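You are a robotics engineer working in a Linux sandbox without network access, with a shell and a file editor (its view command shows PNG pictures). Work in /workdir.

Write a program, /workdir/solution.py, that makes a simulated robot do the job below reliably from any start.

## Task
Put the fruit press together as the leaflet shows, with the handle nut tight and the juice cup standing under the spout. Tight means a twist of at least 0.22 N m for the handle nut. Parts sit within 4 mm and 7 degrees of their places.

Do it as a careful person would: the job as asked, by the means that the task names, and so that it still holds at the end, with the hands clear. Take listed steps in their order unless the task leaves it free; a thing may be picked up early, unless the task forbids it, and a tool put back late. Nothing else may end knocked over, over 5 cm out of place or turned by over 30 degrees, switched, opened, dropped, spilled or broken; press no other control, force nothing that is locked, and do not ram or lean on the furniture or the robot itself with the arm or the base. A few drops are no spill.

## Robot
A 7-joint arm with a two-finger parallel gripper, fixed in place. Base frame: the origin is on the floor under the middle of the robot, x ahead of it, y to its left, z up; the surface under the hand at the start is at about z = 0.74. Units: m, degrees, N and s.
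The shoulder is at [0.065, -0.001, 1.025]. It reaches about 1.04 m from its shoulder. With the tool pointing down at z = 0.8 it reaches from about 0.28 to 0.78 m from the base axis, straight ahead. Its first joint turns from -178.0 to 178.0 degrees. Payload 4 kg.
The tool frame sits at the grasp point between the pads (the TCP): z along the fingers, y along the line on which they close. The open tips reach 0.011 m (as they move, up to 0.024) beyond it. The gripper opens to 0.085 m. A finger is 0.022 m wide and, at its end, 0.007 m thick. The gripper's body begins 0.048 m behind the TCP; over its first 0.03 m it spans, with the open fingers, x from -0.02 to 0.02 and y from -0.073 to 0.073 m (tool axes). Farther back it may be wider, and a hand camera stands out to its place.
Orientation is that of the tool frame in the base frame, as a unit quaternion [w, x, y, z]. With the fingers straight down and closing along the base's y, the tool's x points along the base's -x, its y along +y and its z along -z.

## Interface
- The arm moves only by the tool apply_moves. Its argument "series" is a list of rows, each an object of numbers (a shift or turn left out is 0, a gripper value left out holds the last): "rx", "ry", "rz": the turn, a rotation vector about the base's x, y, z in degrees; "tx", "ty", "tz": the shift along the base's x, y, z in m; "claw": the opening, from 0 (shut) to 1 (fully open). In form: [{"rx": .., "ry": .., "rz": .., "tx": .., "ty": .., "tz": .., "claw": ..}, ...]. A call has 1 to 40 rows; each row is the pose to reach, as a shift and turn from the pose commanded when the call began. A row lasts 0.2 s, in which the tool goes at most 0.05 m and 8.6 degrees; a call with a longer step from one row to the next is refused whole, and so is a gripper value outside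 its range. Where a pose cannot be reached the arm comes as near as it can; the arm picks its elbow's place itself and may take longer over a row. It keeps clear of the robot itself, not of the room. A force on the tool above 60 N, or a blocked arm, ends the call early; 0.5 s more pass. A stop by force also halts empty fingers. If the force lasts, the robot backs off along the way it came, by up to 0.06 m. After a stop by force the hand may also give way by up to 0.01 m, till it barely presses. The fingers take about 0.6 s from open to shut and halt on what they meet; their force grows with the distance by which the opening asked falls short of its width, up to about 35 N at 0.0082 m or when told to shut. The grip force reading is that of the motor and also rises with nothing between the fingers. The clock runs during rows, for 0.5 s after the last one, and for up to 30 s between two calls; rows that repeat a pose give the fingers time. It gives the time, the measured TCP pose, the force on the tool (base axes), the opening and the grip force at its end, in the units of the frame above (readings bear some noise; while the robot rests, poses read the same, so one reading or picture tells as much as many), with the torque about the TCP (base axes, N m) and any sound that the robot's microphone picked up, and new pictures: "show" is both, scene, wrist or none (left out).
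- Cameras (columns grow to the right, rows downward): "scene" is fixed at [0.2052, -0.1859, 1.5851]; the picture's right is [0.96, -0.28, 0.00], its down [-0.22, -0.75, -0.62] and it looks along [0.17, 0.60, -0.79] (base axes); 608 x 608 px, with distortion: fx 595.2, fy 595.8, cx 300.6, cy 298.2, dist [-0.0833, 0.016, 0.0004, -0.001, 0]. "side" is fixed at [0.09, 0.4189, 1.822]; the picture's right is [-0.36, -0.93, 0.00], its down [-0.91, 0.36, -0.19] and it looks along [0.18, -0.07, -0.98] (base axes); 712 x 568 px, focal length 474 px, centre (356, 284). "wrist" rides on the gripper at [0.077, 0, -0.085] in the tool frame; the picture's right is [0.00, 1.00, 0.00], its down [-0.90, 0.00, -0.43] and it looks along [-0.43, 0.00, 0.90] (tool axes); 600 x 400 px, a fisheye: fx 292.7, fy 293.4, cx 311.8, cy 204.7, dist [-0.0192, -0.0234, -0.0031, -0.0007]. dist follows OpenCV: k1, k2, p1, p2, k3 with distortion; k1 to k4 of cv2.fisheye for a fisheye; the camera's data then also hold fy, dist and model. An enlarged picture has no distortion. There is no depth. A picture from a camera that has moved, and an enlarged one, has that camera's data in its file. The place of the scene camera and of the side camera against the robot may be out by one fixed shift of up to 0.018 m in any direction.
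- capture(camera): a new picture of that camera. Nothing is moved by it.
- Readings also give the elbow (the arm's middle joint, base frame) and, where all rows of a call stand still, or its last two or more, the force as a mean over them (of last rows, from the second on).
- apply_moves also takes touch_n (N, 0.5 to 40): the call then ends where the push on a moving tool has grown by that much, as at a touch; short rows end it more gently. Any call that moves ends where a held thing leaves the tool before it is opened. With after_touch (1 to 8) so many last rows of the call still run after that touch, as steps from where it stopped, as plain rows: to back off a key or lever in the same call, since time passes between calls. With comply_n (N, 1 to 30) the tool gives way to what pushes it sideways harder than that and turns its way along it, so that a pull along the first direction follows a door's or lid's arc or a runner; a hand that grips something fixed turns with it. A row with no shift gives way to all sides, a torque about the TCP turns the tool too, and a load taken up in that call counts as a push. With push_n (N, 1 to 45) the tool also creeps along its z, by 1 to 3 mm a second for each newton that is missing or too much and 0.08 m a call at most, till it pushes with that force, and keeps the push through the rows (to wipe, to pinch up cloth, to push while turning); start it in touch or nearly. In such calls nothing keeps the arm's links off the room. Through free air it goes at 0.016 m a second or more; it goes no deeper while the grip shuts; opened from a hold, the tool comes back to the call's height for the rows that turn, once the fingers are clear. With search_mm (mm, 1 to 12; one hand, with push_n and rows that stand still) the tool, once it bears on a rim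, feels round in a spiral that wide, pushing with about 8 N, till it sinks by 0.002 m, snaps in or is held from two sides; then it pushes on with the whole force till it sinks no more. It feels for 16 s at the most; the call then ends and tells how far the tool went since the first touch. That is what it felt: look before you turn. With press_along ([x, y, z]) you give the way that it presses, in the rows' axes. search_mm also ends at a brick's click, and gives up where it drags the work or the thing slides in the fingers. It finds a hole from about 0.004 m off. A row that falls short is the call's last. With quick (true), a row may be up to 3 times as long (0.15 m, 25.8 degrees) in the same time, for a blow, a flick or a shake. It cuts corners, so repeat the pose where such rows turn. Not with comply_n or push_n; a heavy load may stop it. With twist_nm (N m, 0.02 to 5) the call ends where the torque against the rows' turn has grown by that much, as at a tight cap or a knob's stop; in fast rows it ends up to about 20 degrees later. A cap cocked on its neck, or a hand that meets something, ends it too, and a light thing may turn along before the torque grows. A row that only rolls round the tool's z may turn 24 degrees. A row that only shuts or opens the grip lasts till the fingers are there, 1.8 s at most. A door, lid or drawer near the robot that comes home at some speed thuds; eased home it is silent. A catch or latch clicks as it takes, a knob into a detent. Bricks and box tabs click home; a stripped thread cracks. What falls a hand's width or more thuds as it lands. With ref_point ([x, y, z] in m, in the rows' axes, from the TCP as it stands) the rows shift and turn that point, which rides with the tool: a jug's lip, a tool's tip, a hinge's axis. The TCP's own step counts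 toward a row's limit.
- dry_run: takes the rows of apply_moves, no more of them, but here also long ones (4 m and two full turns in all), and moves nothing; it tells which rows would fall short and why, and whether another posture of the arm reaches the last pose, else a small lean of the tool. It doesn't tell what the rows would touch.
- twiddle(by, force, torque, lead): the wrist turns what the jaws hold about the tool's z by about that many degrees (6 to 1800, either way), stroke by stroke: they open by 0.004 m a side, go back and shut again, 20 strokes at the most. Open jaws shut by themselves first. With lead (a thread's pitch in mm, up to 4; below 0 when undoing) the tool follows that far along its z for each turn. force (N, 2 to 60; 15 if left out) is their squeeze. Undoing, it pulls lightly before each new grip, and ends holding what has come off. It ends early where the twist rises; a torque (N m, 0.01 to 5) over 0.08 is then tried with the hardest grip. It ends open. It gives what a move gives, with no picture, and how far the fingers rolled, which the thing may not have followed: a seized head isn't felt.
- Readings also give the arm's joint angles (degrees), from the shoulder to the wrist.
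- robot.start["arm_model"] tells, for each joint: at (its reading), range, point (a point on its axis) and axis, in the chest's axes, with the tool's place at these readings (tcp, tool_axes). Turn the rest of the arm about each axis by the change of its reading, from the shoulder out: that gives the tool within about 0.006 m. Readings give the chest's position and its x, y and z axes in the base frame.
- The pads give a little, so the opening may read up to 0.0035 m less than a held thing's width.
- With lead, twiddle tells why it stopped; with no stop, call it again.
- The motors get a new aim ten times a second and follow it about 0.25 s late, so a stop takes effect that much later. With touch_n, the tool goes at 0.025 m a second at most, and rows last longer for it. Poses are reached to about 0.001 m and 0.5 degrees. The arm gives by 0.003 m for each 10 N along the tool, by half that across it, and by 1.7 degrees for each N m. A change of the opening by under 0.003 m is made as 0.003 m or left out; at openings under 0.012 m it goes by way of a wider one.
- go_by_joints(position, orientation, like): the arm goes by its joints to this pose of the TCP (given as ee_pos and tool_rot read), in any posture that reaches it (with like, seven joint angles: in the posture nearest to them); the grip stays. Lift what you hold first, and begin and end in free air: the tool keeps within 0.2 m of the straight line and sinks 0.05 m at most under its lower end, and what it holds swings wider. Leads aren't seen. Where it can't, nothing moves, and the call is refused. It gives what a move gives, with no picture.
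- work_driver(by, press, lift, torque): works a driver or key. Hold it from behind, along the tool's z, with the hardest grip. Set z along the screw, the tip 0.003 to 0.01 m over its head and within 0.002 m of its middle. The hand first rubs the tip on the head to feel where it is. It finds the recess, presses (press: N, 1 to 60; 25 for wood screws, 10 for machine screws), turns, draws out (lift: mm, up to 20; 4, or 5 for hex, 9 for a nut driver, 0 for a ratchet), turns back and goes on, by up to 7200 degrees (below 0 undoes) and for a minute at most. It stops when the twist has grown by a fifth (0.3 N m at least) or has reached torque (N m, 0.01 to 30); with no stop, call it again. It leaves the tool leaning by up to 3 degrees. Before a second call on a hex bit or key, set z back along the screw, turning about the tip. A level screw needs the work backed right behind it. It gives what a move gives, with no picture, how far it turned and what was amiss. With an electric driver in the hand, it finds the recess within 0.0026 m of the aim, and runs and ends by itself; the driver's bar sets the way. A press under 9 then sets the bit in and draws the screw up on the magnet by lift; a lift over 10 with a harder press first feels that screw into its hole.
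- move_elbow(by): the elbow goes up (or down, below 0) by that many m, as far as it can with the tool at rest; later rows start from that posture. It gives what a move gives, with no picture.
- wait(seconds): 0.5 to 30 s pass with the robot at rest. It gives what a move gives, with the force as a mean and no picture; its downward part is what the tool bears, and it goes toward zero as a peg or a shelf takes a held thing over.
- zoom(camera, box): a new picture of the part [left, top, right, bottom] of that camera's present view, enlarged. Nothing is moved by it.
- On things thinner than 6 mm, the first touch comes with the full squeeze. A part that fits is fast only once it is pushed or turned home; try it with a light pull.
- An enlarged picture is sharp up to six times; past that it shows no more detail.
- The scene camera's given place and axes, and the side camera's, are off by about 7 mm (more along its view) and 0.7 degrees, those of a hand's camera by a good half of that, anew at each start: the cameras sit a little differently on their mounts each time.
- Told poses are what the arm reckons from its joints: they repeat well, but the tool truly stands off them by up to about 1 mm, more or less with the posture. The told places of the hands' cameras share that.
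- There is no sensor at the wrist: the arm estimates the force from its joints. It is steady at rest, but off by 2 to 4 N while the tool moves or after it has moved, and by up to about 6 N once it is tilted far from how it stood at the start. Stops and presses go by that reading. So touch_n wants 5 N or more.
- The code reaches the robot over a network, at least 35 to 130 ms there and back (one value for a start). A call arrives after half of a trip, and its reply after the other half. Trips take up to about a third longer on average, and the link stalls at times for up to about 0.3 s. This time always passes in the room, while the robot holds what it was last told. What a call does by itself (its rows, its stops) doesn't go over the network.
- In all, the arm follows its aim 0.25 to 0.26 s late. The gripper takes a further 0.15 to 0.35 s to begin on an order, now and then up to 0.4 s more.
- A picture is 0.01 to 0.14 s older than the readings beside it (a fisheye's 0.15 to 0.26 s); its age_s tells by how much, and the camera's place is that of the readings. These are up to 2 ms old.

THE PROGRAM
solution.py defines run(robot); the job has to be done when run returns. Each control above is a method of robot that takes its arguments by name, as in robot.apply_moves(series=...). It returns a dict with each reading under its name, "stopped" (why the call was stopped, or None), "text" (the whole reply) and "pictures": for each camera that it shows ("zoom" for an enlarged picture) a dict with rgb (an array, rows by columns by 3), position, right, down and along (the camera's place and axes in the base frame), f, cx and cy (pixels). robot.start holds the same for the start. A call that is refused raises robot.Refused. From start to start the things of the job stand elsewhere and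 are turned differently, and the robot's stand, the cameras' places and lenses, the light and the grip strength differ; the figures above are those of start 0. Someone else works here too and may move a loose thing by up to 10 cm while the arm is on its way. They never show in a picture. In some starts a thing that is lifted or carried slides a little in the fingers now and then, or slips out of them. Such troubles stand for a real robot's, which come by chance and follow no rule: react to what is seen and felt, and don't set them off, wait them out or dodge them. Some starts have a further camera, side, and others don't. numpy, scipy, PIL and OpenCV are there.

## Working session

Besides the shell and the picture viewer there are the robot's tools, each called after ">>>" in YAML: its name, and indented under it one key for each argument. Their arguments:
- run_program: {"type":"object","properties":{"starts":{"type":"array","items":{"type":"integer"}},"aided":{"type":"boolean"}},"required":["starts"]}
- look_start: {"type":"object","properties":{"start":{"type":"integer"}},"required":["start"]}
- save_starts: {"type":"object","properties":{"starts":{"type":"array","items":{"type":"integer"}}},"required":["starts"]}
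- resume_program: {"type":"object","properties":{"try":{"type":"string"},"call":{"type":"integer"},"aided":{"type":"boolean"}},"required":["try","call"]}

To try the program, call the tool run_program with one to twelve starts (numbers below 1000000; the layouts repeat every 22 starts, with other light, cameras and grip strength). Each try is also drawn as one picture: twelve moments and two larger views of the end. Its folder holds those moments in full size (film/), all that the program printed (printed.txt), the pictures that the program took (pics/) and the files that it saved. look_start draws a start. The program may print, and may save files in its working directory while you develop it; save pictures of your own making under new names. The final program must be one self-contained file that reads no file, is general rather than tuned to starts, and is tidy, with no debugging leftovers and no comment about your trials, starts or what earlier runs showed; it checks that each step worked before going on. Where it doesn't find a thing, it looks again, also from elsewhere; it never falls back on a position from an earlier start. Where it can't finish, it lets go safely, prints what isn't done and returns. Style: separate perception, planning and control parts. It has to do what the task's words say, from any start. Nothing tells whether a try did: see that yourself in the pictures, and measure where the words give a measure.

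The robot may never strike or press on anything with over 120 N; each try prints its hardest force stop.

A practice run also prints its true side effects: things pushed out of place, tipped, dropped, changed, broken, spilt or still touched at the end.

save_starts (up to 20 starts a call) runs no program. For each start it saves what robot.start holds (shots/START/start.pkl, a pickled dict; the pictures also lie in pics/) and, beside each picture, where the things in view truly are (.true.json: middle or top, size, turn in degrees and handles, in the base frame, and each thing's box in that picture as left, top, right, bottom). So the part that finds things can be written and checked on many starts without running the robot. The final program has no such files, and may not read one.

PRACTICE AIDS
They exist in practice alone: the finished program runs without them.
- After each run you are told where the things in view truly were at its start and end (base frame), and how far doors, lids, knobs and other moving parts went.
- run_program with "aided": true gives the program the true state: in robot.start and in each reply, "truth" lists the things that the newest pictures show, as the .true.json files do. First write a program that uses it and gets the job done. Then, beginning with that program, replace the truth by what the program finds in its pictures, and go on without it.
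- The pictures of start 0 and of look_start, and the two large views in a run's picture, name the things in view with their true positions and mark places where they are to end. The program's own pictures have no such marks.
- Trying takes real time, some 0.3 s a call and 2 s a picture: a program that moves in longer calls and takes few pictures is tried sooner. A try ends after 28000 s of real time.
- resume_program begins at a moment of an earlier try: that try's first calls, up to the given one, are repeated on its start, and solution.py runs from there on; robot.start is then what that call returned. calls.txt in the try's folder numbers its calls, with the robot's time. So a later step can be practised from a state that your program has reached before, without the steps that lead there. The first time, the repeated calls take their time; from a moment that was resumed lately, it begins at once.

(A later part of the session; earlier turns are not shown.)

```bash
cd /workdir; cat src/h_task.py src/z_debug.py
```

```text
# ======================================================================================
# Control: the job
# ======================================================================================

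class Setback(Exception):
    """This attempt at a step has failed; another may work."""


class Unfinished(Exception):
    """The job can't be finished."""


# Places to look at, as (metres farther out, degrees to the left) from the press, seen from the robot.
NEAR_TILES = [(-0.05, -24), (-0.03, -46), (0.18, -30), (0.22, -3), (0.22, 20), (0.15, 38), (-0.02, 27)]
MORE_TILES = [(0.05, 50), (0.33, 30), (0.1, 12), (-0.14, 5), (0.08, -15), (0.32, -18), (0.1, -44), (-0.14, -40)]

TOUCH, PUSH = 8.0, 16.0     # N
ATTEMPTS = 6


class Assembler:
    def __init__(self, robot):
        self.arm = Arm(robot)
        self.reach = self.arm.reach
        self.world = self.planner = None
        self.held = None        # the plan for the part in the hand

    # ---- moving

    def move(self, poses, gap=None, rest=False):
        """Go through free air."""
        stopped = self.arm.follow(poses + poses[-1:] * 3 * rest, gap)
        self.check_grip()
        if stopped:
            raise Setback(f"the arm {stopped}")

    def check_grip(self):
        if self.held and self.arm.gap < self.held.hold.width - 6 * MM:
            name, self.held = self.held.step.shape.name, None
            raise Setback(f"the {name} slipped out of the hand")

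    @property
    def load(self):
        return [moved(inverse(self.held.hold.pose), self.held.step.shape.hull)] if self.held else []

    def rise(self):
        """Go straight up, gently at first, till the hand and its load pass over everything."""
        top = self.planner.aloft(self.arm.tool, self.load)
        if top[2, 3] > self.arm.tool[2, 3] + 3 * MM:
            clear = self.reach.within(raised(self.arm.tool, min(top[2, 3] - self.arm.tool[2, 3], 24 * MM)))
            self.move(straight(self.arm.tool, clear, 6 * MM) + straight(clear, top, 30 * MM))

    def travel(self, goal, gap=None):
        """Go over everything to a pose that is high enough itself, and come to rest there."""
        self.rise()
        if not self.held and abs(self.arm.joints[2]) > 45.0:
            self.arm.unfold(self.arm.tool)
        self.move(self.reach.arc(self.arm.tool, goal), gap, rest=True)

    def feel(self, *legs, force=TOUCH):
        """Go along (pose, stride) legs, ending at the first touch. Returns whether there was one."""
        poses = [self.arm.tool]
        for goal, stride in legs:
            poses += straight(poses[-1], goal, stride)
        touched = self.arm.follow(poses[1:], touch_n=force)
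        self.check_grip()
        return bool(touched)

    # ---- looking

    def view_from(self, eye, point, yaw=0.0):
        return self.reach.within(viewpoint(eye, point, self.reach.azimuth(eye) + yaw, self.arm.seat))

    def go_to_view(self, goal):
        """Change between view poses before anything is known about the table."""
        if abs(self.arm.joints[2]) < 30.0 and abs(self.arm.joints[6]) < 140.0 or not self.arm.unfold(goal):
            self.move(self.reach.arc(self.arm.tool, goal), OPEN_GAP, rest=True)

    def pan_guesses(self):
        """Places where the press may stand: from the room's cameras, then from a sweep with the hand's."""
        yield from (red_pan(view, TABLE_GUESS) for view in self.arm.fixed_views())
        ahead = self.reach.azimuth(self.arm.tool[:3, 3])
        for aside in (0.0, 35.0, 70.0, -35.0):
            point = self.reach.point(ahead + aside, 0.55, TABLE_GUESS)
            self.go_to_view(self.view_from(self.reach.point(ahead + aside, 0.45, TABLE_GUESS + 0.48), point))
            yield red_pan(self.arm.look(point, 0.25), TABLE_GUESS)

    def calibrate_at(self, pan):
        """View the press from four sides. That gives both its pose and the wrist camera's true seat."""
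        views, fits = [], []
        for yaw, side, slant in ((0, 180, 15), (100, -90, 20), (0, 0, 10), (-100, 90, 20)):
            way = np.cos(np.radians(slant)) * UP + np.sin(np.radians(slant)) * compass(self.reach.azimuth(pan) + side)
            goal = self.view_from(pan + 0.36 * way, pan, yaw)
            if views:
                self.move(self.reach.arc(self.arm.tool, goal), rest=True)
            else:
                self.go_to_view(goal)
            views.append(self.arm.look(pan, 0.15 if fits else 0.18))
            fits.append(spot_base(views[-1], TABLE_GUESS))
            if fits[-1].support < CONVINCING:
                return None, fits[-1]
            pan = fits[-1].pose[:3, 3] + PAN_FLOOR * UP
        return calibrate(views, [fit.pose for fit in fits])

    def find_press(self):
        for pan in self.pan_guesses():
            for _ in range(2 if pan is not None else 0):
                mount, fit = self.calibrate_at(pan)
                if mount is None:
                    break
                if fit.support > CONVINCING:
                    self.arm.mount, self.world = mount, World(fit.pose)
                    self.planner = Planner(self.world, self.reach)
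                    return
        raise Unfinished("the press base wasn't found")

    def look_at_tile(self, outward, leftward):
        centre, table = self.world.base.centre, self.world.table
        azimuth, radius = self.reach.azimuth(centre), self.reach.radius(centre)
        point = self.reach.point(azimuth + leftward, radius + outward, table)
        toward_middle = self.reach.point(azimuth, radius - 0.08, table) - point
        eye = point + toward_middle * max(0.15, 1 - 0.3 / np.linalg.norm(toward_middle)) + 0.46 * UP
        self.travel(self.view_from(eye, point), None if self.held else OPEN_GAP)
        return self.arm.look(point, 0.19)

    def take_in(self, view, shapes):
        blockers = [solid for item in [self.world.base] + self.world.mounted for solid in item.solids]
        self.world.merge(detect(view, shapes, self.world.table + 0.75 * MAT_THICKNESS, blockers))

    def survey(self):
        """Look over the table for the parts, the rack and the leaflet."""
        world, views = self.world, []
        for tile in NEAR_TILES:
            views.append(self.look_at_tile(*tile))
            self.take_in(views[-1], KIT)
        azimuth, radius = self.reach.azimuth(world.base.centre), self.reach.radius(world.base.centre)
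        leaflet = find_leaflet(views, shift(*self.reach.point(azimuth, radius + 0.2, world.table)) @ turn("z", azimuth))
        world.fixtures = [RACK.at(item.pose) for item in world.loose if item.shape is STAVE] + [leaflet] * bool(leaflet)
        self.planner.mark_area()

    def search(self, shape):
        """Look all over the table until a part of this kind shows."""
        for tile in NEAR_TILES + MORE_TILES:
            self.take_in(self.look_at_tile(*tile), self.world.lacking())
            if any(item.shape is shape for item in self.world.loose):
                return
        raise Unfinished(f"no {shape.name} was found")

    def refit(self, item, views, scatter):
        """Bring a loose part's pose up to date. False if the last view doesn't show it there."""
        blockers = self.world.blockers(item.centre, without=item)
        fit = locate(item.shape, item.pose, views, scatter, blockers)
        if fit.support < CONVINCING:
            return False
        item.pose, item.quality = fit.pose, 1.0
        if tilt(fit.pose) < 2.0:
            item.pose = shift(*item.centre) @ turn("z", bearing(fit.pose[:3, 0])) @ shift(z=-item.shape.height / 2)
        return True

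    def held_solids(self):
        if not self.held:
            return []
        return [solid.at(self.arm.tool @ inverse(self.held.hold.pose)) for solid in self.held.step.shape.solids]

    def refit_press(self, shape, views):
        """Bring the press's pose up to date by one of its parts. False if that isn't where it was."""
        self.world.level_press()
        anchor = self.world.anchor(shape)
        blockers = self.world.blockers(anchor.centre, without=anchor) + self.held_solids()
        fit = locate(shape, anchor.pose, views, spread(1.5, 0.5, 0.1, 0.7), blockers, tries=2)
        if fit.support < 0.8 * CONVINCING and fit.seen > 40:
            return False
        self.world.move_press(anchor, fit.pose)
        return True

    def find_moved_press(self):
        world = self.world
        for outward, leftward in ((0.0, 0.0), (0.05, 15.0), (0.05, -15.0)):
            view = self.look_at_tile(outward, leftward)
            mounted = [solid.at(inverse(world.base.pose)) for item in world.mounted for solid in item.solids]
            fit = spot_base(view, world.table, mounted)
            if fit.support > CONVINCING:
                world.move_press(world.base, levelled(fit.pose, world.table))
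                return
        raise Unfinished("the press is lost from sight")

    def refit_held(self, view):
        """Measure how the part sits in the fingers. False if the view doesn't show it there."""
        shape, hold = self.held.step.shape, self.held.hold
        for scatter in (spread(1.2, 1.2, 2.5, 1.5), spread(4, 5, 9, 4)):
            fit = locate(shape, view.tool @ inverse(hold.pose), [view], scatter)
            if fit.support > CONVINCING:
                self.held.hold = replace(hold, pose=rigid(inverse(fit.pose) @ view.tool))
                return True
        return False

    # ---- picking up

    def choose(self, step):
        """A loose part for the step, with a plan for it."""
        if not any(item.shape is step.shape for item in self.world.loose):
            self.search(step.shape)
        items = [item for item in self.world.loose if item.shape is step.shape]
        items.sort(key=lambda item: (len(item.missed), np.linalg.norm(item.centre - self.world.base.centre)))
        for goal in (step, self.planner.parking(step.shape)):
            for item in items:
                plan = self.planner.transfer(item, goal, self.arm.tool)
                if plan:
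                    return item, plan
        raise Unfinished(f"the hand can't get at the {step.shape.name}")

    def approach(self, step):
        """Bring the open hand to just above a part, and follow the part if it has been moved."""
        arm, planner = self.arm, self.planner
        for _ in range(ATTEMPTS):
            item, plan = self.choose(step)
            self.travel(planner.standoff(item.pose @ plan.hold.pose), plan.hold.width + PICK_ROOM)
            views = [arm.look(item.hull, 20 * MM)]
            if self.refit(item, views, spread(3, 2.5, 0.7 if item.shape is STAVE else 5, 4)):
                plan = planner.transfer(item, plan.step, arm.tool)
                if plan is None:
                    continue
                grip = item.pose @ plan.hold.pose
                if np.linalg.norm(rotation_between(arm.tool, grip)) > 10.0:
                    self.travel(planner.standoff(grip), plan.hold.width + PICK_ROOM)
                hover = grip @ shift(z=-(plan.hold.depth + 12 * MM) / -grip[2, 2])
                self.move(straight(arm.tool, hover, 25 * MM), rest=True)
                views.append(arm.look(item.hull))
                if self.refit(item, views, spread(1.5, 1.5, 0.7 if item.shape is STAVE else 2, 2)):
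                    return item, plan
                self.move(straight(arm.tool, planner.standoff(grip)), rest=True)
            self.world.lose(item)
            self.take_in(arm.look(item.centre, 0.14), [item.shape])
        raise Setback(f"the {step.shape.name} isn't where it was seen")

    def pick(self, step):
        item, plan = self.approach(step)
        arm, hold = self.arm, plan.hold
        grip = item.pose @ hold.pose
        item.missed.append(grip)
        above = grip @ shift(z=-(hold.depth + 4 * MM) / -grip[2, 2])
        if self.feel((above, 5 * MM), (grip @ shift(z=-4 * MM), 4 * MM), (grip, 2 * MM)):
            if distance(arm.tool, grip) > 0.4 * hold.depth:
                raise Setback(f"the fingers met something on the way down to the {item.shape.name}")
            self.move([arm.tool @ shift(z=-1.5 * MM)])
        arm.set_gap(0.0)
        if not -5 * MM < arm.gap - hold.width < 3 * MM:
            arm.set_gap(hold.width + PICK_ROOM)
            raise Setback(f"the fingers didn't close on the {item.shape.name}")
        pose = inverse(item.pose) @ arm.tool
        pose = pose @ shift(y=(inverse(pose) @ hold.pose)[1, 3])        # the jaws centre the part
        self.held = replace(plan, hold=replace(hold, pose=pose))
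        self.world.loose.remove(item)
        self.world.vacated.append(item)

    # ---- putting down

    def seat_pose(self):
        return self.planner.anchor_pose(self.held.step) @ self.held.seat

    def tool_over_seat(self, height=0.0):
        """The tool pose that has the held part this high above its seat."""
        return raised(self.seat_pose(), height) @ self.held.hold.pose

    def hover_height(self):
        return self.held.step.entry + 9 * MM

    def look_at_seat(self, earlier=()):
        """Measure the held part and the press in one picture. None if the press isn't where it was."""
        step = self.held.step
        view = self.arm.look(moved(self.arm.tool, self.load[0]), 6 * MM)
        if not self.refit_held(view):
            raise Setback(f"it isn't clear how the {step.shape.name} sits in the hand")
        if not step.anchor:
            return view
        view = self.arm.look(moved(self.world.anchor(step.anchor).pose, step.anchor.edges[0][::5, :3]), 4 * MM)
        return view if self.refit_press(step.anchor, [*earlier, view]) else None

    def line_up(self):
        """Bring the held part to just above where it goes in."""
        step = self.held.step
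        for _ in range(4):
            self.travel(self.planner.standoff(self.tool_over_seat(), self.load))
            planned = self.tool_over_seat()
            view = self.look_at_seat()
            if view is None:
                self.find_moved_press()
            now = self.tool_over_seat()
            if distance(planned, now) > 3 * MM or np.linalg.norm(rotation_between(planned, now)) > 3.0:
                self.held = self.planner.placing(step, self.held.hold) or self.held
            if view is None or np.linalg.norm(rotation_between(self.arm.tool, self.tool_over_seat())) > 20.0:
                continue
            hover = self.outside(self.tool_over_seat(self.hover_height()))
            above = raised(hover, max(self.arm.tool[2, 3] - hover[2, 3] - 15 * MM, 0.0))
            self.move(straight(self.arm.tool, self.reach.within(above), 20 * MM)
                      + straight(self.reach.within(above), hover, 20 * MM), rest=True)
            if self.look_at_seat([view]):
                return
        raise Setback(f"the {step.shape.name} couldn't be lined up")

    def outside(self, tool):
        """The pose moved out in front of the press by as much as the step's part slides in."""
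        return shift(*(-self.held.step.slide * self.planner.anchor_pose(self.held.step)[:3, 1])) @ tool

    def height_over_seat(self):
        return self.arm.tool[2, 3] - self.tool_over_seat()[2, 3]

    def lower(self):
        """Take the part down into its seat. False if it is held up on the way."""
        step, drop = self.held.step, self.held.drop
        if step.slide:
            self.feel((self.outside(self.tool_over_seat(4 * MM)), 3 * MM),
                      (self.outside(self.tool_over_seat(-3 * MM)), 1.5 * MM))
            skim = self.height_over_seat() + 1.5 * MM
            if skim > 5 * MM or self.feel((self.outside(self.tool_over_seat(skim)), 2 * MM),
                                          (self.tool_over_seat(skim), 3 * MM)):
                return False
            self.feel((self.tool_over_seat(skim - 2.5 * MM), 1.5 * MM))
            return True
        end = drop if drop else -2 * MM
        legs = [(step.entry + 4 * MM, 3 * MM), (step.entry - 5 * MM, 1.5 * MM), (end + 5 * MM, 5 * MM)]
        legs = [leg for leg in legs if leg[0] > end + 4 * MM] + [(end, 1.5 * MM)]
        self.move([self.tool_over_seat(self.hover_height())])
        self.feel(*((self.tool_over_seat(height), stride) for height, stride in legs), force=PUSH)
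        return self.height_over_seat() < drop + 3.5 * MM

    def let_go(self):
        plan, self.held = self.held, None
        self.arm.set_gap(plan.hold.width + RELEASE_ROOM)

    def screw_down(self):
        self.move([self.tool_over_seat(self.hover_height())])
        entry = self.held.step.entry
        self.feel((self.tool_over_seat(entry + 3 * MM), 3 * MM), (self.tool_over_seat(entry - 8 * MM), 1.5 * MM))
        print("nut at", self.height_over_seat(), entry)
        for _ in range(3):
            self.arm.take(self.arm.robot.twiddle(by=1080, force=20, torque=0.35, lead=THREAD_PITCH / MM))
            print(self.arm.reading["text"], self.height_over_seat())
            if self.height_over_seat() < 2 * MM:
                break
        return True

    def place(self):
        """Put the held part in its seat and see that it sits there. False if it was only set aside."""
        step = self.held.step
        for _ in range(3):
            self.line_up()
            if self.screw_down() if step.upright else self.lower():
                break
            print(f"The {step.shape.name} was held up {self.height_over_seat() / MM:.0f} mm above its seat.")
        else:
            raise Setback(f"the {step.shape.name} doesn't go in")
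        item, tool = Item(step.shape, self.seat_pose()), self.arm.tool
        self.let_go()
        if not step.anchor:
            self.world.loose.append(item)
            return False
        self.travel(self.planner.standoff(tool))
        self.confirm(item, step)
        return True

    def confirm(self, item, step):
        """Count the part as mounted if a picture shows it in its seat."""
        world, seat = self.world, inverse(self.planner.anchor_pose(step)) @ item.pose
        view = self.arm.look(np.vstack([item.hull, world.anchor(step.anchor).centre]), 25 * MM)
        item.pose = self.planner.anchor_pose(step) @ seat
        if step.shape is NUT:
            item.pose = best_yaw(NUT, item.pose, view)[0]
        fit = locate(item.shape, item.pose, [view], spread(1, 1, 1.5, 1.5), world.blockers(item.centre))
        found = Item(item.shape, fit.pose)
        offset = found.centre - item.centre
        if fit.support > 0.8 * CONVINCING and np.linalg.norm(offset * [1, 1, 0.6]) < 3 * MM and tilt(fit.pose) < 6.0:
            world.mounted.append(item)
            return
        if fit.support > CONVINCING:
            world.loose.append(found)
        raise Setback(f"the {item.shape.name} doesn't sit in its place")

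    # ---- the job

    def carry_out(self, step):
        for _ in range(ATTEMPTS):
            try:
                if not self.held:
                    self.pick(step)
                if self.place():
                    return
            except Setback as setback:
                print(f"Trying again: {setback}.")
        raise Unfinished(f"the {step.shape.name} couldn't be put in its place")

    def assemble(self):
        self.find_press()
        self.survey()
        for step in leaflet_steps():
            self.carry_out(step)
        self.rise()


def run(robot):
    assembler = Assembler(robot)
    try:
        assembler.assemble()
        print("The press is assembled.")
    except (Unfinished, Setback, robot.Refused) as reason:
        print(f"Not finished: {reason}.")


# ---------------- development only ----------------
import pickle as _pickle, os as _os, sys as _sys, traceback as _tb
RESUME = None
_log = open('log.txt', 'w') if __name__ != 'S' else None
_state = dict(a=None, n=0, views={})
def _p(*a):
    A = _state['a']; t = A.arm.reading['time_s'] if A else 0
    print(f"[{t:.0f}|c{_state.get('calls',0)}]", *a, file=_log, flush=True)
def _d(T): return f"[{T[0,3]*1000:.1f} {T[1,3]*1000:.1f} {T[2,3]*1000:.1f}] y{bearing(T[:3,0]):.1f} t{tilt(T):.1f}"
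def _draw(view, shape, pose, blockers, label):
    rec = _state['views'].get(id(view))
    if rec is None or rec[0] is not view:
        _state['n'] += 1
        im = (np.clip(cv2.cvtColor(view.lab, cv2.COLOR_Lab2BGR), 0, 1) * 255).astype('u1')
        rec = (view, im, f"v{_state['n']:03d}", []); _state['views'] = {id(view): rec}
    im = rec[1]
    m = match(shape, pose, view, blockers, 2.0); r = misfit(view, m, pose)
    allowed = max(1.0, 0.3 * MM / view.pixel_size(moved(pose, shape.pivot)))
    for u, w, e in zip(view.project(moved(pose, m[0])), m[3], r):
        cv2.circle(im, (int(u[0] * 8), int(u[1] * 8)), 11, (0, 255, 255) if w > .4 and abs(e) < allowed else (255, 0, 255), -1, cv2.LINE_AA, 3)
    rec[3].append(label); cv2.putText(im, label, (5, 20 * len(rec[3])), 0, .6, (255, 255, 255), 2)
    _os.makedirs('fits', exist_ok=True); cv2.imwrite(f'fits/{rec[2]}.jpg', im)
    return rec[2]
_locate = locate
def locate(shape, guess, views, scatter, blockers=(), tries=3):
    fit = _locate(shape, guess, views, scatter, blockers, tries)
    who = _sys._getframe(1).f_code.co_name
    if who not in ('detect', '<listcomp>', 'spot_base', 'locate'):
        last = assess(shape, fit.pose, views[-1:], blockers)
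        name = _draw(views[-1], shape, fit.pose, blockers, f"{who} {shape.name} {last.support:.2f}")
        d = (moved(fit.pose, shape.pivot) - moved(guess, shape.pivot)) * 1000; r = rotation_between(guess, fit.pose)
        if who == 'refit_held': d = views[-1].tool[:3, :3].T @ d; r = views[-1].tool[:3, :3].T @ r
        _p(f"  {name} {who} {shape.name.split()[-1]} {_d(fit.pose)} s{fit.support:.2f}/{last.support:.2f} n{last.seen:.0f} d{np.round(d,1).tolist()} r{np.round(r,1).tolist()}")
        _os.makedirs('cases', exist_ok=True)
        _pickle.dump(dict(shape=shape.name, guess=guess, scatter=scatter, fit=fit.pose, views=[(getattr(v,'pic',None), v.mount, v.tool, v.gap) for v in views],
                          blockers=[(type(b).__name__, {k:v for k,v in b.__dict__.items() if k!='corners'}) for b in blockers]), open(f'cases/{name}_{who}_{shape.name.split()[-1]}.pkl', 'wb'))
    return fit
_vinit = View.__init__
def _vi(self, picture, *a, **k):
    _vinit(self, picture, *a, **k); self.pic = {k: v for k, v in picture.items() if k != 'rgb'}; self.pic['jpg'] = cv2.imencode('.jpg', np.asarray(picture['rgb']), [1, 93])[1]
View.__init__ = _vi
class _Robot:
    def __init__(self, robot): self._r = robot
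    def __getattr__(self, name):
        f = getattr(self._r, name)
        if name in ('start', 'Refused'): return f
        def call(**kw):
            r = f(**kw); _state['calls'] = _state.get('calls', 0) + 1
            if r.get('stopped') or 'out of reach' in r['text'] or 'sound' in r['text'] or 'heard' in r['text'] or name in ('twiddle', 'go_by_joints'):
                extra = [l for l in r['text'].split('\n') if not l.startswith(('time_s', 'ee_pos', 'tool_rot', 'elbow', 'joints allow', 'chest', 'moment', 'gripper_force'))]
                _p('  !', name, {k: v for k, v in kw.items() if k not in ('series', 'position', 'orientation', 'like')}, ' | '.join(extra)[:420])
            return r
        return call
def _wrap(name, before=None, after=None):
    f = getattr(Assembler, name)
    def g(self, *a, **k):
        if before: before(self, *a, **k)
        try: r = f(self, *a, **k)
        except (Setback, Unfinished) as e:
            if not getattr(e, 'told', 0): e.told = 1; _p('  X', name, e)
            raise
        if after: after(self, r, *a, **k)
        return r
    setattr(Assembler, name, g)
def _plan(p): return f"L{p.hold.lean} k{p.hold.kind} d{p.drop*1000:.0f} c{p.cost:.1f}{'' if p.step.anchor else ' PARK'}"
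def _save(self, step):
    k = len(self.world.mounted); _p(f"STEP {k} {step.shape.name}")
    W = self.world; it = lambda L: [(i.shape.name, i.pose, i.quality) for i in L]
    _pickle.dump(dict(call=_state.get('calls', 0), mount=self.arm.mount, seat=self.arm.seat, lens=self.arm.lens, reach=self.reach.__dict__, table=W.table, base=W.base.pose, mounted=it(W.mounted), loose=it(W.loose), vacated=it(W.vacated),
                      fixtures=[(b.pose, b.half) for b in W.fixtures], area=self.planner.area), open(f'state{k}.pkl', 'wb'))
_wrap('carry_out', before=_save)
_wrap('find_press', after=lambda s, r: _p('mount', np.round(s.arm.mount[:3, 3] * 1000, 1), 'base', _d(s.world.base.pose)))
_wrap('survey', after=lambda s, r: _p('survey', ' '.join(f'{i.shape.name.split()[-1]}{i.quality*100:.0f}' for i in s.world.loose), 'lacking', [x.name for x in s.world.lacking()], len(s.world.fixtures)))
_wrap('approach', after=lambda s, r, step: _p('  plan', _plan(r[1]), 'q', s.arm.joints.round().astype(int).tolist()))
_wrap('pick', after=lambda s, r, step: _p(f"  gripped gap {s.arm.gap*1000:.1f} force {s.arm.reading['gripper_force']} F{s.arm.reading['contact_force']}"))
_wrap('lower', before=lambda s: _p('  place', _plan(s.held), 'q', s.arm.joints.round().astype(int).tolist()), after=lambda s, r: _p(f"  lowered {r} h {s.height_over_seat()*1000:.1f} F{s.arm.reading['contact_force']}"))
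for _n in ('place', 'line_up', 'search', 'find_moved_press', 'move'): _wrap(_n, before=(lambda s, *a, _n=_n, **k: _p('  >', _n)) if _n in ('search', 'find_moved_press') else None)
def _err(s):
    if not s.held: return ''
    E = inverse(s.seat_pose()) @ s.arm.tool @ inverse(s.held.hold.pose)
    return f"e{np.round(E[:3,3]*1000,1).tolist()} r{np.round(Rotation.from_matrix(E[:3,:3]).as_rotvec(degrees=True),1).tolist()}"
_wrap('feel', before=lambda s, *a, **k: s.held and _p('    pre ', _err(s)), after=lambda s, r, *a, **k: s.held and _p('    post', _err(s), r))
_wrap('look_at_seat', after=lambda s, r, *a: _p('    seen', _err(s)) if a else None)
_init = Assembler.__init__
def _ai(self, robot):
    if RESUME:
        S = _pickle.load(open(RESUME, 'rb')); names = {k.name: k for k in KIT}
        self.arm = Arm.__new__(Arm); A = self.arm; A.robot = robot; A.reach = Reach.__new__(Reach); A.reach.__dict__.update(S['reach'])
        A.take(robot.wait(seconds=0.5)); A.lens, A.seat, A.mount = S['lens'], S['seat'], S['mount']; self.reach = A.reach; self.held = None
        W = self.world = World(S['base']); W.table = S['table']
        for key in ('mounted', 'loose', 'vacated'): setattr(W, key, [Item(names[n], p, q) for n, p, q in S[key]])
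        W.fixtures = [Box(*b) for b in S['fixtures']]; self.planner = Planner(W, self.reach); self.planner.area = S['area']
        self.find_press = self.survey = lambda: None
        _state['calls'] = S['call'] + 1
    else: _init(self, robot)
    _state['a'] = self
Assembler.__init__ = _ai
_steps = leaflet_steps
def leaflet_steps():
    A = _state['a']; return _steps()[len(A.world.mounted) if RESUME else 0:]
_run = run
def run(robot):
    try: _run(_Robot(robot))
    except Exception: _p(_tb.format_exc()); raise
    _p('END', len(_state['a'].world.mounted))
```

View /workdir/start0/pics/000_scene.png

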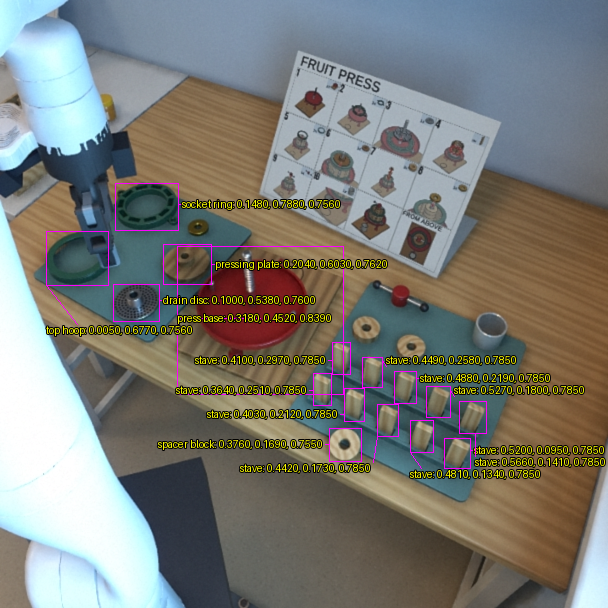

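```bash
cd /workdir; ls runs work; cat work/sub.py; for f in work/x_nut*.py; do echo "== $f"; cat $f; done; nproc; free -g
```

```text
runs:
002_start0
003_start2
004_start2
005_start2
006_start2
007_start0
007_start10
007_start14
007_start17
007_start3
007_start7
008_start3
009_start0
009_start3
009_start7
010_start0
010_start3
010_start7
011_start0
011_start10
011_start3
011_start7
012_start0
013_start0
014_start0
015_start0
016_start0
017_start0

work:
__pycache__
base.pkl
base2.pkl
case.py
det0.pkl
det10.pkl
det14.pkl
det17.pkl
det3.pkl
det7.pkl
dev.py
joined.py
lib0.py
ls_log.py
m.png
m1.png
m1.py
m2.png
m2.py
m3.png
m3.py
m4.py
m5.py
m6.py
meas.py
mont.py
show.py
sub.py
t1.py
t2.py
t3.py
t4.py
t5.py
tab.py
w0.pkl
w10.pkl
w14.pkl
w17.pkl
w3.pkl
w7.pkl
x_acc.py
x_nut1.py
x_nut2.py
x_nut3.py
x_nut4.py
x_nut5.py
x_survey.py
def sub(path, old, new, count=1):
    path = '/workdir/src/' + path
    s = open(path).read()
    assert old in s, (path, old)
    open(path, 'w').write(s.replace(old, new, count))
== work/x_nut1.py

def run(robot):
    A = Assembler(robot); arm = A.arm
    def say(tag):
        r = arm.reading
        print(f"{tag} t{r['time_s']} z{arm.tool[2,3]*1000:.1f} xy{np.round(arm.tool[:2,3]*1000,1).tolist()} yaw{heading(arm.tool):.1f} j7 {arm.joints[6]} F{r['contact_force']} M{r['moment']} gap{arm.gap*1000:.1f} {r.get('stopped')}")
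    say('start')
    for k in range(5):
        t = arm.tool
        arm.follow([t @ turn('z', 8 * (i + 1)) for i in range(4)], push_n=6)
        say(f'roll{k}')
    print(arm.reading['text'][-400:])
    t = arm.tool
    arm.set_gap(0.045); say('open')
    arm.follow(straight(t, raised(t, .05), .01) + [raised(t, .05)] * 3)
    guess = shift(*A.world.base.pose[:2, 3], .932)
    view = arm.look(moved(guess, NUT.hull), 15 * MM)
    fit = locate(NUT, best_yaw(NUT, guess, view)[0], [view], spread(1, 4, 1, 2)); print('nut', _d(fit.pose), fit.support)
    arm.follow(straight(arm.tool, t, .01) + [t] * 2); say('back')
    for by, lead in ((90, 4), (90, -4), (90, None)):
        arm.take(robot.twiddle(by=by, force=20, **({'lead': lead} if lead else {}))); say(f'twiddle {by} {lead}')
        print(arm.reading['text'].split('chest axes')[1][50:])
        t = arm.tool
        arm.follow(straight(t, raised(t, .05), .01) + [raised(t, .05)] * 3)
        view = arm.look(moved(guess, NUT.hull), 15 * MM)
        fit = locate(NUT, best_yaw(NUT, guess, view)[0], [view], spread(1, 4, 1, 2)); print('nut', _d(fit.pose), fit.support)
        t[2, 3] = fit.pose[2, 3] + .0435
        arm.follow(straight(arm.tool, t, .01) + [t] * 2); say('back')
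== work/x_nut2.py

def run(robot):
    A = Assembler(robot); arm = A.arm
    def say(tag):
        r = arm.reading
        print(f"{tag} z{arm.tool[2,3]*1000:.1f} xy{np.round(arm.tool[:2,3]*1000,1).tolist()} j7 {arm.joints[6]:.0f} F{r['contact_force']} Mz{r['moment'][2]} {r.get('stopped') or ''}", r['text'].split('heard')[1][:30] if 'heard' in r['text'] else '')
    axis = np.r_[295.6, 426.1, 0] * MM
    def about(t, a): return shift(*axis) @ turn('z', a) @ shift(*-axis) @ t
    say('start')
    for s in range(5):
        for k in range(2 if s == 0 else 4):
            t = arm.tool
            arm.follow([about(t, -7.5 * (i + 1)) for i in range(9)], push_n=10)
            say(f'roll{s}.{k}')
        t = arm.tool
        arm.set_gap(0.042)
        arm.follow([raised(about(t, 7.5 * (i + 1)), 1 * MM) for i in range(36)] + [about(t, 270)])
        arm.set_gap(0.0); say(f'regrip {arm.gap*1000:.1f}')
        if arm.gap < .02: break
    t = arm.tool
    arm.set_gap(0.045)
    arm.follow(straight(t, raised(t, .05), .01) + [raised(t, .05)] * 3)
    guess = shift(*A.world.base.pose[:2, 3], t[2, 3] - .0435)
    view = arm.look(moved(guess, NUT.hull), 15 * MM)
    fit = locate(NUT, best_yaw(NUT, guess, view)[0], [view], spread(1, 4, 1, 2)); print('nut', _d(fit.pose), fit.support)
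== work/x_nut3.py

def run(robot):
    A = Assembler(robot); arm = A.arm
    def say(tag):
        r = arm.reading
        print(f"{tag} z{arm.tool[2,3]*1000:.1f} xy{np.round(arm.tool[:2,3]*1000,1).tolist()} yaw{heading(arm.tool):.0f} j7 {arm.joints[6]:.0f} F{r['contact_force']} Mz{r['moment'][2]} {(r.get('stopped') or '')[:60]}", r['text'].split('heard')[1][:30] if 'heard' in r['text'] else '')
    t = arm.tool; az = A.reach.azimuth(t[:3, 3])
    arm.follow([t @ turn('z', 7.5 * (i + 1)) for i in range(16)], push_n=8); say('first')
    nut = shift(.2956, .4261, .9325); stops = 0
    for s in range(11):
        arm.set_gap(0.042)
        up = raised(arm.tool, 25 * MM)
        over = shift(*nut[:2, 3], nut[2, 3] + .0435 + .025) @ pointing_down(az + 135, 0)
        arm.follow([up] + A.reach.arc(up, over) + [over] * 3)
        view = arm.look(moved(nut, NUT.hull), 15 * MM)
        fit = locate(NUT, best_yaw(NUT, nut, view)[0], [view], spread(1, 2, 1, 2)); print('nut', _d(fit.pose), round(fit.support, 2))
        nut = levelled(fit.pose, fit.pose[2, 3])
        if stops == 3: break
        t = shift(*nut[:2, 3], nut[2, 3] + .0435) @ pointing_down(az + 135, 0)
        arm.follow(straight(arm.tool, t, .008) + [t]); arm.set_gap(0.0); say(f' grip {arm.gap*1000:.1f}')
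        t = arm.tool; step = 8 if nut[2, 3] > .9225 else 2
        stopped = arm.follow([raised(t @ turn('z', a), -a / 360 * .0027) for a in range(step, 273 if not stops else 41, step)], twist_nm=0.3); say(' turned')
        if stopped or stops:
            stops += 1; arm.take(robot.wait(seconds=1)); say(' rest')
    print(arm.reading['text'][:10])
    view = arm.look(moved(A.world.base.pose, BASE.edges[0][:, :3]))
    print('base', _d(locate(BASE, A.world.base.pose, [view], spread(2, .5, .1, 4)).pose))
== work/x_nut4.py

def run(robot):
    A = Assembler(robot); arm = A.arm; base = A.world.base.pose
    nut = shift(.2948, .4253, .922) @ turn('z', 52.3 - 80)
    total = 80
    for step in [20, 15] + [5] * 14 + [10] * 4:
        t = arm.tool
        arm.follow([t @ turn('z', a) for a in np.linspace(0, step, 1 + int(step / 1.25))[1:]]); r = arm.reading; total += step
        arm.take(robot.wait(seconds=0.5))
        guess = nut @ turn('z', -step * .6)
        view = arm.look(moved(base, BASE.edges[0][:, :3]))
        nut = locate(NUT, guess, [view], spread(.5, .5, .5, 5)).pose
        base = locate(BASE, base, [view], spread(1, .3, .1, 3), [s.at(nut) for s in NUT.solids] + A.world.blockers(A.world.base.centre, without=A.world.base)).pose
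        print(total, f"hand {heading(arm.tool):.1f} nut {bearing(nut[:3,0]):.1f} base {bearing(base[:3,0]):.1f} Mz {r['moment'][2]} {arm.reading['moment'][2]} F{r['contact_force']}", r['text'].split('heard')[1][:30] if 'heard' in r['text'] else '', r['stopped'] or '')
    arm.set_gap(0.042); print('open', arm.reading['moment'])
    arm.follow(straight(arm.tool, raised(arm.tool, .05), .01))
== work/x_nut5.py

def run(robot):
    A = Assembler(robot); arm = A.arm; base = A.world.base.pose
    t = arm.tool; az = A.reach.azimuth(t[:3, 3])
    arm.follow([t @ turn('z', a) for a in range(4, 61, 4)])
    arm.set_gap(0.044)
    nut = shift(.2948, .4253, .9217)
    over = shift(*nut[:2, 3], nut[2, 3] + .0435 + .025) @ pointing_down(az, 0); up = raised(arm.tool, .025)
    arm.follow([up] + A.reach.arc(up, over) + [over] * 3)
    view = arm.look(moved(nut, NUT.hull), 15 * MM)
    nut = locate(NUT, best_yaw(NUT, nut, view)[0], [view], spread(1, 2, 1, 2)).pose; print('nut', _d(nut))
    yaw = az + wrapped(bearing(nut[:3, 0]) - 25 - az - 40, 180) + 40
    t = shift(*nut[:2, 3], nut[2, 3] + .0435 - .014) @ pointing_down(yaw, 0)
    arm.follow(A.reach.arc(arm.tool, raised(t, .03))); print(arm.follow(straight(arm.tool, t, .004) + [t], touch_n=8)); arm.set_gap(0.0); print('gap', arm.gap, arm.reading['moment'])
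    total = 0
    for step in [5] * 20:
        t = arm.tool
        arm.follow([t @ turn('z', a) for a in np.linspace(0, step, 1 + int(step / 1.25))[1:]]); r = arm.reading; total += step
        arm.take(robot.wait(seconds=0.5))
        guess = nut @ turn('z', -step * .6)
        view = arm.look(moved(base, BASE.edges[0][:, :3]))
        nut = locate(NUT, guess, [view], spread(.5, .5, .5, 5)).pose
        base = locate(BASE, base, [view], spread(1, .3, .1, 3), [s.at(nut) for s in NUT.solids] + A.world.blockers(A.world.base.centre, without=A.world.base)).pose
        print(total, f"hand {heading(arm.tool)+total:.1f} nut {bearing(nut[:3,0]):.1f} base {bearing(base[:3,0]):.1f} Mz {r['moment'][2]} {arm.reading['moment'][2]} F{r['contact_force']} gap {arm.gap*1000:.1f}", r['text'].split('heard')[1][:30] if 'heard' in r['text'] else '', r['stopped'] or '')
        if abs(bearing(base[:3,0]) - 139.2) > 8 or r['moment'][2] > 1.6 or 'heard' in r['text']: break
    arm.set_gap(0.042); print('open', arm.reading['moment'])
    arm.follow(straight(arm.tool, raised(arm.tool, .05), .01))
2
               total        used        free      shared  buff/cache   available
Mem:               3           0           3           0           0           3
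Swap:              0           0           0
```

```bash
cd /workdir; for r in 012 013 014 015 016 017; do echo "=== $r"; cat runs/${r}_start0/printed.txt | cut -c1-200 | head -70; done
```

```text
=== 012
start t776.8 z976.5 xy[296.2, 427.8] yaw67.2 j7 -5.6 F[1.2, 6.5, -1.7] M[-0.18, 0.02, 0.2] gap30.4 None
roll0 t778.2 z976.4 xy[297.2, 427.2] yaw35.3 j7 -34.2 F[-0.4, 1.2, 5.3] M[-0.17, -0.45, 0.32] gap30.4 None
roll1 t779.8 z976.0 xy[297.3, 426.3] yaw3.2 j7 -62.8 F[3.4, 0.8, 3.3] M[-0.15, 0.34, 0.2] gap30.4 None
roll2 t781.3 z975.8 xy[297.1, 425.4] yaw-28.5 j7 -91.3 F[2.4, 2.0, 3.2] M[-0.53, 0.38, 0.07] gap30.4 None
roll3 t782.7 z975.7 xy[296.6, 424.5] yaw-60.5 j7 -120.1 F[1.4, -0.5, 5.7] M[-0.38, 0.39, 0.13] gap30.4 None
roll4 t784.1 z975.6 xy[295.4, 424.4] yaw-92.9 j7 -149.7 F[-0.7, -3.6, 4.3] M[0.16, 0.2, 0.08] gap30.4 None
ot: [0.01, -0.689, 0.725, -0.003]
contact_force: [-0.7, -3.6, 4.3]
moment: [0.16, 0.2, 0.08]
finger_gap: 0.0304
gripper_force: 34.7
joint angles: [68.6, 26.6, 11.2, 85.4, -4.7, 67.5, -149.7]
elbow: [0.1338, 0.1741, 1.4012]
joints allow a turn about the tool's z of: [70.0, -360.0]
chest position: [-0.0001, -0.0002, 1.025]
chest axes: [[1.0, 0.0, 0.0001], [0.0, 1.0, 0.0001], [-0.0001, -0.0001, 1.0]]
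open t785.9 z975.6 xy[295.3, 424.4] yaw-92.9 j7 -149.7 F[2.0, -1.2, 2.0] M[0.22, 0.22, 0.08] gap44.9 None
nut [295.7 424.6 932.2] y116.6 t0.7 0.7300571810786207
back t791.0 z976.0 xy[295.8, 424.2] yaw-92.8 j7 -149.3 F[0.0, 0.7, 1.2] M[0.01, -0.03, 0.11] gap44.9 None
twiddle 90 4 t806.8 z976.1 xy[295.7, 426.6] yaw-122.6 j7 -161.6 F[2.1, 0.7, -0.8] M[-0.07, 0.3, 0.11] gap45.5 None
0]]
fingers rolled: 90.0
strokes: 2
nut [295.2 424.8 932.0] y26.8 t0.8 0.7673934072407684
back t811.8 z975.5 xy[296.0, 427.2] yaw-122.6 j7 -161.9 F[1.5, 0.8, -0.2] M[-0.05, 0.28, 0.24] gap45.5 None
twiddle 90 -4 t836.8 z981.2 xy[292.3, 425.6] yaw-62.3 j7 -110.7 F[0.9, 1.1, 0.2] M[-0.21, -0.04, 0.13] gap0.0 the grip shut on nothing
0]]
fingers rolled: 60.0
strokes: 1
stopped: the grip shut on nothing
nut [296.4 424.6 932.0] y145.7 t0.7 0.7774950406986927
back t841.6 z980.9 xy[292.5, 425.4] yaw-62.3 j7 -111.0 F[-0.4, -1.5, 12.7] M[-0.09, 0.16, 0.11] gap0.0 None
twiddle 90 None t843.7 z981.0 xy[292.4, 425.3] yaw-62.3 j7 -111.1 F[0.8, 0.5, 1.1] M[-0.02, 0.12, 0.11] gap0.0 the jaws are shut, and hold nothing
0]]
fingers rolled: 0.0
strokes: 0
stopped: the jaws are shut, and hold nothing
nut [296.4 424.6 932.2] y145.7 t0.7 0.7792832826339753
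back t848.5 z980.9 xy[293.1, 425.8] yaw-62.3 j7 -111.3 F[-1.0, 1.0, 9.2] M[-0.49, -0.15, 0.01] gap0.0 None
=== 013
start z976.5 xy[296.2, 427.8] j7 -6 F[1.2, 6.5, -1.7] Mz0.2  
roll0.0 z976.2 xy[297.5, 426.4] j7 -66 F[1.1, 4.7, 7.1] Mz0.21  
roll0.1 z975.7 xy[296.4, 425.0] j7 -127 F[0.0, 2.6, 9.0] Mz0.01  
regrip 30.8 z971.7 xy[293.7, 425.0] j7 113 F[-1.2, 4.9, 3.3] Mz-0.03  
roll1.0 z971.3 xy[294.1, 428.1] j7 55 F[0.2, 3.5, 9.9] Mz0.07  
roll1.1 z970.8 xy[296.7, 428.6] j7 -5 F[0.2, 5.0, 10.6] Mz0.04  
roll1.2 z970.4 xy[298.4, 426.1] j7 -66 F[0.2, 4.4, 7.3] Mz0.06  
roll1.3 z970.4 xy[297.2, 423.8] j7 -125 F[0.0, 5.0, 9.0] Mz0.18  
regrip 30.4 z964.4 xy[292.0, 424.7] j7 114 F[-0.6, 7.4, 0.9] Mz0.01  
roll2.0 z963.8 xy[293.0, 429.2] j7 56 F[-1.5, 5.5, 8.1] Mz0.1  
roll2.1 z963.3 xy[297.5, 430.2] j7 -4 F[-2.3, 6.3, 9.3] Mz0.18  
roll2.2 z962.9 xy[299.9, 426.2] j7 -64 F[-1.9, 8.4, 9.2] Mz-0.03  
roll2.3 z962.3 xy[297.7, 422.2] j7 -124 F[-0.8, 5.7, 9.8] Mz0.18  
regrip 30.4 z957.0 xy[290.9, 423.9] j7 114 F[-2.1, 9.0, 3.2] Mz0.11  
roll3.0 z956.7 xy[292.0, 430.2] j7 56 F[-1.6, 8.8, 8.5] Mz0.17  
roll3.1 z956.4 xy[298.0, 431.3] j7 -3 F[-3.0, 8.7, 8.5] Mz0.1  
roll3.2 z955.7 xy[301.5, 426.1] j7 -63 F[-1.2, 10.5, 9.7] Mz-0.02  
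roll3.3 z954.9 xy[298.0, 421.0] j7 -123 F[-2.7, 9.5, 9.6] Mz0.2  
regrip 30.4 z949.7 xy[289.8, 423.6] j7 114 F[-0.8, 14.0, 0.3] Mz0.11  
roll4.0 z949.1 xy[291.2, 430.9] j7 56 F[-1.7, 10.9, 9.6] Mz0.24  
roll4.1 z948.7 xy[298.5, 432.3] j7 -3 F[-1.6, 12.4, 9.5] Mz0.05  
roll4.2 z948.2 xy[302.7, 426.1] j7 -62 F[-1.5, 15.2, 10.6] Mz0.09  
roll4.3 z947.7 xy[299.0, 419.8] j7 -122 F[-1.5, 13.5, 8.7] Mz0.01  
regrip 30.4 z944.1 xy[287.2, 422.3] j7 114 F[-0.9, 15.0, 1.8] Mz0.17  
nut [295.8 425.7 906.2] y175.8 t2.0 0.3333041639539166
=== 014
first z975.7 xy[296.9, 424.6] yaw-53 j7 -113 F[0.6, -1.5, 5.5] Mz0.04  
nut [294.6 425.4 932.4] y156.4 t0.6 0.73
 grip 30.8 z975.7 xy[295.1, 426.1] yaw-164 j7 109 F[1.4, 0.8, 1.0] Mz0.17  
 turned z974.6 xy[296.0, 425.4] yaw-76 j7 -133 F[3.9, 1.2, 2.6] Mz0.0  
nut [294.4 425.6 931.4] y-115.2 t0.5 0.72
 grip 30.4 z974.5 xy[294.2, 426.0] yaw-164 j7 110 F[0.7, 0.8, 0.7] Mz0.15  
 turned z973.2 xy[296.4, 424.7] yaw-76 j7 -132 F[3.0, -1.2, 0.7] Mz0.13  
nut [294.7 425.6 929.9] y-28.2 t0.5 0.72
 grip 30.4 z973.1 xy[293.9, 425.7] yaw-164 j7 111 F[0.7, 2.0, 0.7] Mz0.17  
 turned z971.6 xy[296.3, 424.1] yaw-76 j7 -130 F[3.5, -1.1, 1.1] Mz0.03  
nut [294.8 425.4 928.3] y59.9 t0.5 0.71
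 grip 30.4 z971.2 xy[294.8, 426.0] yaw-164 j7 112 F[0.5, 1.4, 1.0] Mz0.12  
 turned z969.9 xy[296.0, 425.3] yaw-76 j7 -130 F[3.4, 0.7, 0.6] Mz0.2  
nut [294.5 425.3 927.1] y147.1 t0.4 0.76
 grip 30.4 z970.6 xy[294.7, 426.0] yaw-164 j7 114 F[1.7, 5.8, 1.5] Mz0.09  
 turned z969.3 xy[296.0, 425.3] yaw-76 j7 -129 F[2.9, 3.2, 3.4] Mz-0.04  
nut [294.6 425.3 925.5] y-124.2 t0.6 0.71
 grip 30.8 z969.4 xy[294.6, 425.8] yaw-164 j7 116 F[1.9, 4.3, 0.8] Mz0.21  
 turned z968.0 xy[296.0, 424.9] yaw-76 j7 -127 F[2.7, 0.5, 3.6] Mz0.23  
nut [294.5 425.3 924.3] y-36.3 t0.4 0.79
 grip 30.8 z967.4 xy[294.4, 425.8] yaw-164 j7 117 F[-0.1, 4.5, 1.0] Mz0.18  
 turned z965.8 xy[296.1, 424.8] yaw-76 j7 -126 F[6.4, 1.7, 0.8] Mz0.01  
nut [294.8 425.3 922.4] y52.3 t0.9 0.71
 grip 30.8 z966.3 xy[294.8, 425.8] yaw-164 j7 118 F[-1.0, 3.5, -0.2] Mz0.22  
 turned z965.5 xy[296.0, 426.2] yaw40 j7 -21 F[0.7, 2.2, 0.4] Mz-0.02 stopped in row 40: the torque grew by the amount asked; the  
 rest z965.5 xy[296.0, 426.2] yaw40 j7 -21 F[0.4, 0.8, 0.3] Mz-0.02  
nut [294.5 425.2 921.7] y80.7 t0.6 0.73
 grip 30.4 z965.1 xy[294.7, 426.0] yaw-164 j7 118 F[1.0, -0.7, -0.2] Mz0.17  
 turned z965.3 xy[294.6, 426.0] yaw-168 j7 115 F[0.2, -0.2, 0.7] Mz-0.16 stopped in row 3: the torque grew by the amount asked; the c 
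 rest z965.4 xy[294.7, 426.0] yaw-167 j7 115 F[0.1, 0.2, 1.5] Mz-0.02  
nut [294.6 425.3 921.7] y-102.6 t0.4 0.69
 grip 30.4 z965.7 xy[294.4, 425.8] yaw-164 j7 118 F[0.4, 0.7, -1.3] Mz0.18  
 turned z965.8 xy[294.4, 425.8] yaw-165 j7 117 F[-0.9, 1.4, -1.6] Mz0.09 stopped in row 2: the torque grew by the amount asked; the c 
 rest z965.8 xy[294.4, 425.8] yaw-164 j7 118 F[-0.6, -0.1, -1.7] Mz0.15  
nut [294.4 425.1 921.9] y-103.2 t0.4 0.69
time_s: 10
base [295.5 425.9 740.3] y139.2 t0.2
=== 015
100 hand 96.3 nut -48.5 base 139.1 Mz 0.21 0.19 F[2.4, 5.0, 1.4]  
115 hand 81.5 nut -63.4 base 139.1 Mz 0.11 0.1 F[3.9, 5.8, 0.2]  
120 hand 76.1 nut -68.9 base 139.2 Mz 0.19 0.14 F[4.0, 6.3, 1.3]  
125 hand 71.2 nut -73.6 base 139.2 Mz 0.03 0.03 F[3.7, 7.2, 0.3]  
130 hand 66.2 nut -78.1 base 139.3 Mz 0.14 0.23 F[4.3, 5.6, 0.5]  
135 hand 61.3 nut -82.4 base 139.3 Mz 0.17 0.07 F[4.7, 6.0, 0.1]  
140 hand 56.3 nut -87.5 base 139.3 Mz 0.25 0.26 F[4.2, 5.2, -1.0]  
145 hand 51.1 nut -92.5 base 139.3 Mz 0.27 0.14 F[4.9, 5.5, -1.0]  
150 hand 46.6 nut -96.9 base 139.3 Mz 0.23 0.18 F[6.7, 5.9, -2.3]  
155 hand 41.2 nut -99.8 base 139.3 Mz 0.09 0.07 F[5.1, 2.9, -1.0]  
160 hand 36.2 nut -101.1 base 139.3 Mz 0.37 0.17 F[3.2, 1.6, -0.4]  
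165 hand 31.4 nut -104.3 base 139.3 Mz 0.46 0.4 F[2.2, 1.2, -0.9]  
170 hand 26.8 nut -106.9 base 139.3 Mz 0.5 0.37 F[1.8, 1.7, 0.1]  
175 hand 21.6 nut -109.5 base 139.2 Mz 0.45 0.31 F[1.3, 1.8, -1.2]  
180 hand 16.6 nut -110.7 base 139.2 Mz 0.51 0.17 F[2.4, 1.0, -0.2]  
185 hand 11.5 nut -111.0 base 139.2 Mz 0.34 0.05 F[4.0, -0.1, 2.5]  
195 hand 1.9 nut -111.0 base 139.3 Mz 0.57 0.32 F[5.4, 1.0, 1.5]  
205 hand -8.5 nut -111.1 base 139.3 Mz 0.26 0.01 F[2.3, 1.3, 3.0]  
215 hand -18.0 nut -111.2 base 139.4 Mz 0.41 0.26 F[1.8, 2.7, 1.4]  
225 hand -28.5 nut -111.2 base 139.3 Mz 0.43 0.36 F[3.4, 3.4, 2.0]  
open [-0.14, 0.28, -0.04]
=== 016
nut [296.3 426.8 921.9] y92.4 t0.9
None
gap 0.0308 [-0.2, 0.14, 0.13]
5 hand 67.3 nut 89.3 base 139.2 Mz 0.13 0.14 F[1.4, 2.4, 1.0] gap 30.4  
10 hand 67.6 nut 86.5 base 139.3 Mz 0.25 0.2 F[1.0, 2.1, 0.5] gap 30.4  
15 hand 67.5 nut 83.4 base 139.3 Mz 0.35 0.37 F[0.4, 2.3, 1.6] gap 30.4  
20 hand 67.5 nut 81.2 base 139.2 Mz 0.23 0.25 F[-0.8, 1.9, 0.9] gap 30.4  
25 hand 67.6 nut 78.0 base 139.2 Mz 0.23 0.17 F[-0.3, 0.7, 0.1] gap 30.8  
30 hand 67.4 nut 74.5 base 139.3 Mz 0.4 0.39 F[0.0, 0.3, -1.2] gap 30.8  
35 hand 67.5 nut 72.4 base 139.2 Mz 0.39 0.31 F[-1.0, -0.3, -0.6] gap 30.4  
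40 hand 67.8 nut 68.2 base 139.2 Mz 0.6 0.17 F[-0.6, -0.2, -0.9] gap 30.4  
45 hand 68.3 nut 64.7 base 139.2 Mz 0.82 0.61 F[0.8, -0.2, -0.6] gap 30.4  
50 hand 68.7 nut 60.7 base 139.2 Mz 1.18 0.88 F[1.2, 0.0, 0.0] gap 30.8  
55 hand 69.4 nut 56.8 base 139.2 Mz 1.36 1.2 F[0.3, 0.1, -0.5] gap 31.3  
60 hand 69.7 nut 52.5 base 139.2 Mz 1.75 1.64 F[2.4, 1.3, -1.1] gap 31.3  
open [-0.15, -0.08, 0.05]
=== 017
still [0.0, 0.0, 0.0] [0.0, 0.0, 0.0] [0.0, 0.0, 0.0] [0.0, 0.0, 0.0]
up[0.1, -0.2, 0.2]  down[-0.2, 0.5, 0.1]  slow[1.0, 0.2, -0.3]  up[0.4, -0.5, 0.0]
up[-0.2, 0.0, 0.0]  down[0.3, -0.2, -0.6]  slow[0.2, 0.0, -0.3]  up[0.2, -0.1, -0.5]
up[0.2, 0.1, -0.4]  down[0.1, 0.0, -0.2]  slow[0.2, 0.2, -0.5]  up[0.3, 0.0, -0.8]
up[0.1, -0.3, 0.0]  down[0.0, 0.0, -0.4]  slow[0.1, 0.1, -0.1]  up[0.0, -0.1, -0.5]
(1, 0, 0) [0.1, -0.3, -0.3]  rest[0.1, -0.3, -0.4]  down[0.2, 0.0, -0.7]  up[-0.3, -0.3, -0.2]  down[0.3, -0.4, -0.4]
(-1, 0, 0) [0.3, 0.1, -0.3]  rest[0.4, 0.1, -0.3]  down[0.3, 0.3, -0.4]  up[0.3, -0.2, -0.4]  down[0.1, 0.0, -0.6]
(0, 1, 0) [0.5, 0.0, -0.3]  rest[0.5, -0.1, -0.4]  down[0.5, 0.0, -0.3]  up[0.4, -0.2, -0.3]  down[0.3, -0.1, -0.5]
(0, -1, 0) [0.1, 0.1, -0.2]  rest[0.1, 0.1, -0.4]  down[0.0, 0.1, -0.3]  up[-0.3, -0.2, 0.3]  down[-0.3, 0.0, -0.4]
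(0.5, 0.5, 0) [0.8, 0.2, -0.2]  rest[0.7, 0.1, -0.2]  down[0.7, -0.1, -0.5]  up[0.2, -0.6, 0.3]  down[0.3, 0.0, -0.1]
(-0.5, -0.5, 0) [0.8, 0.5, 0.1]  rest[0.8, 0.5, 0.0]  down[0.7, 0.0, -0.2]  up[0.3, -0.3, -0.4]  down[0.1, 0.3, -0.4]
```

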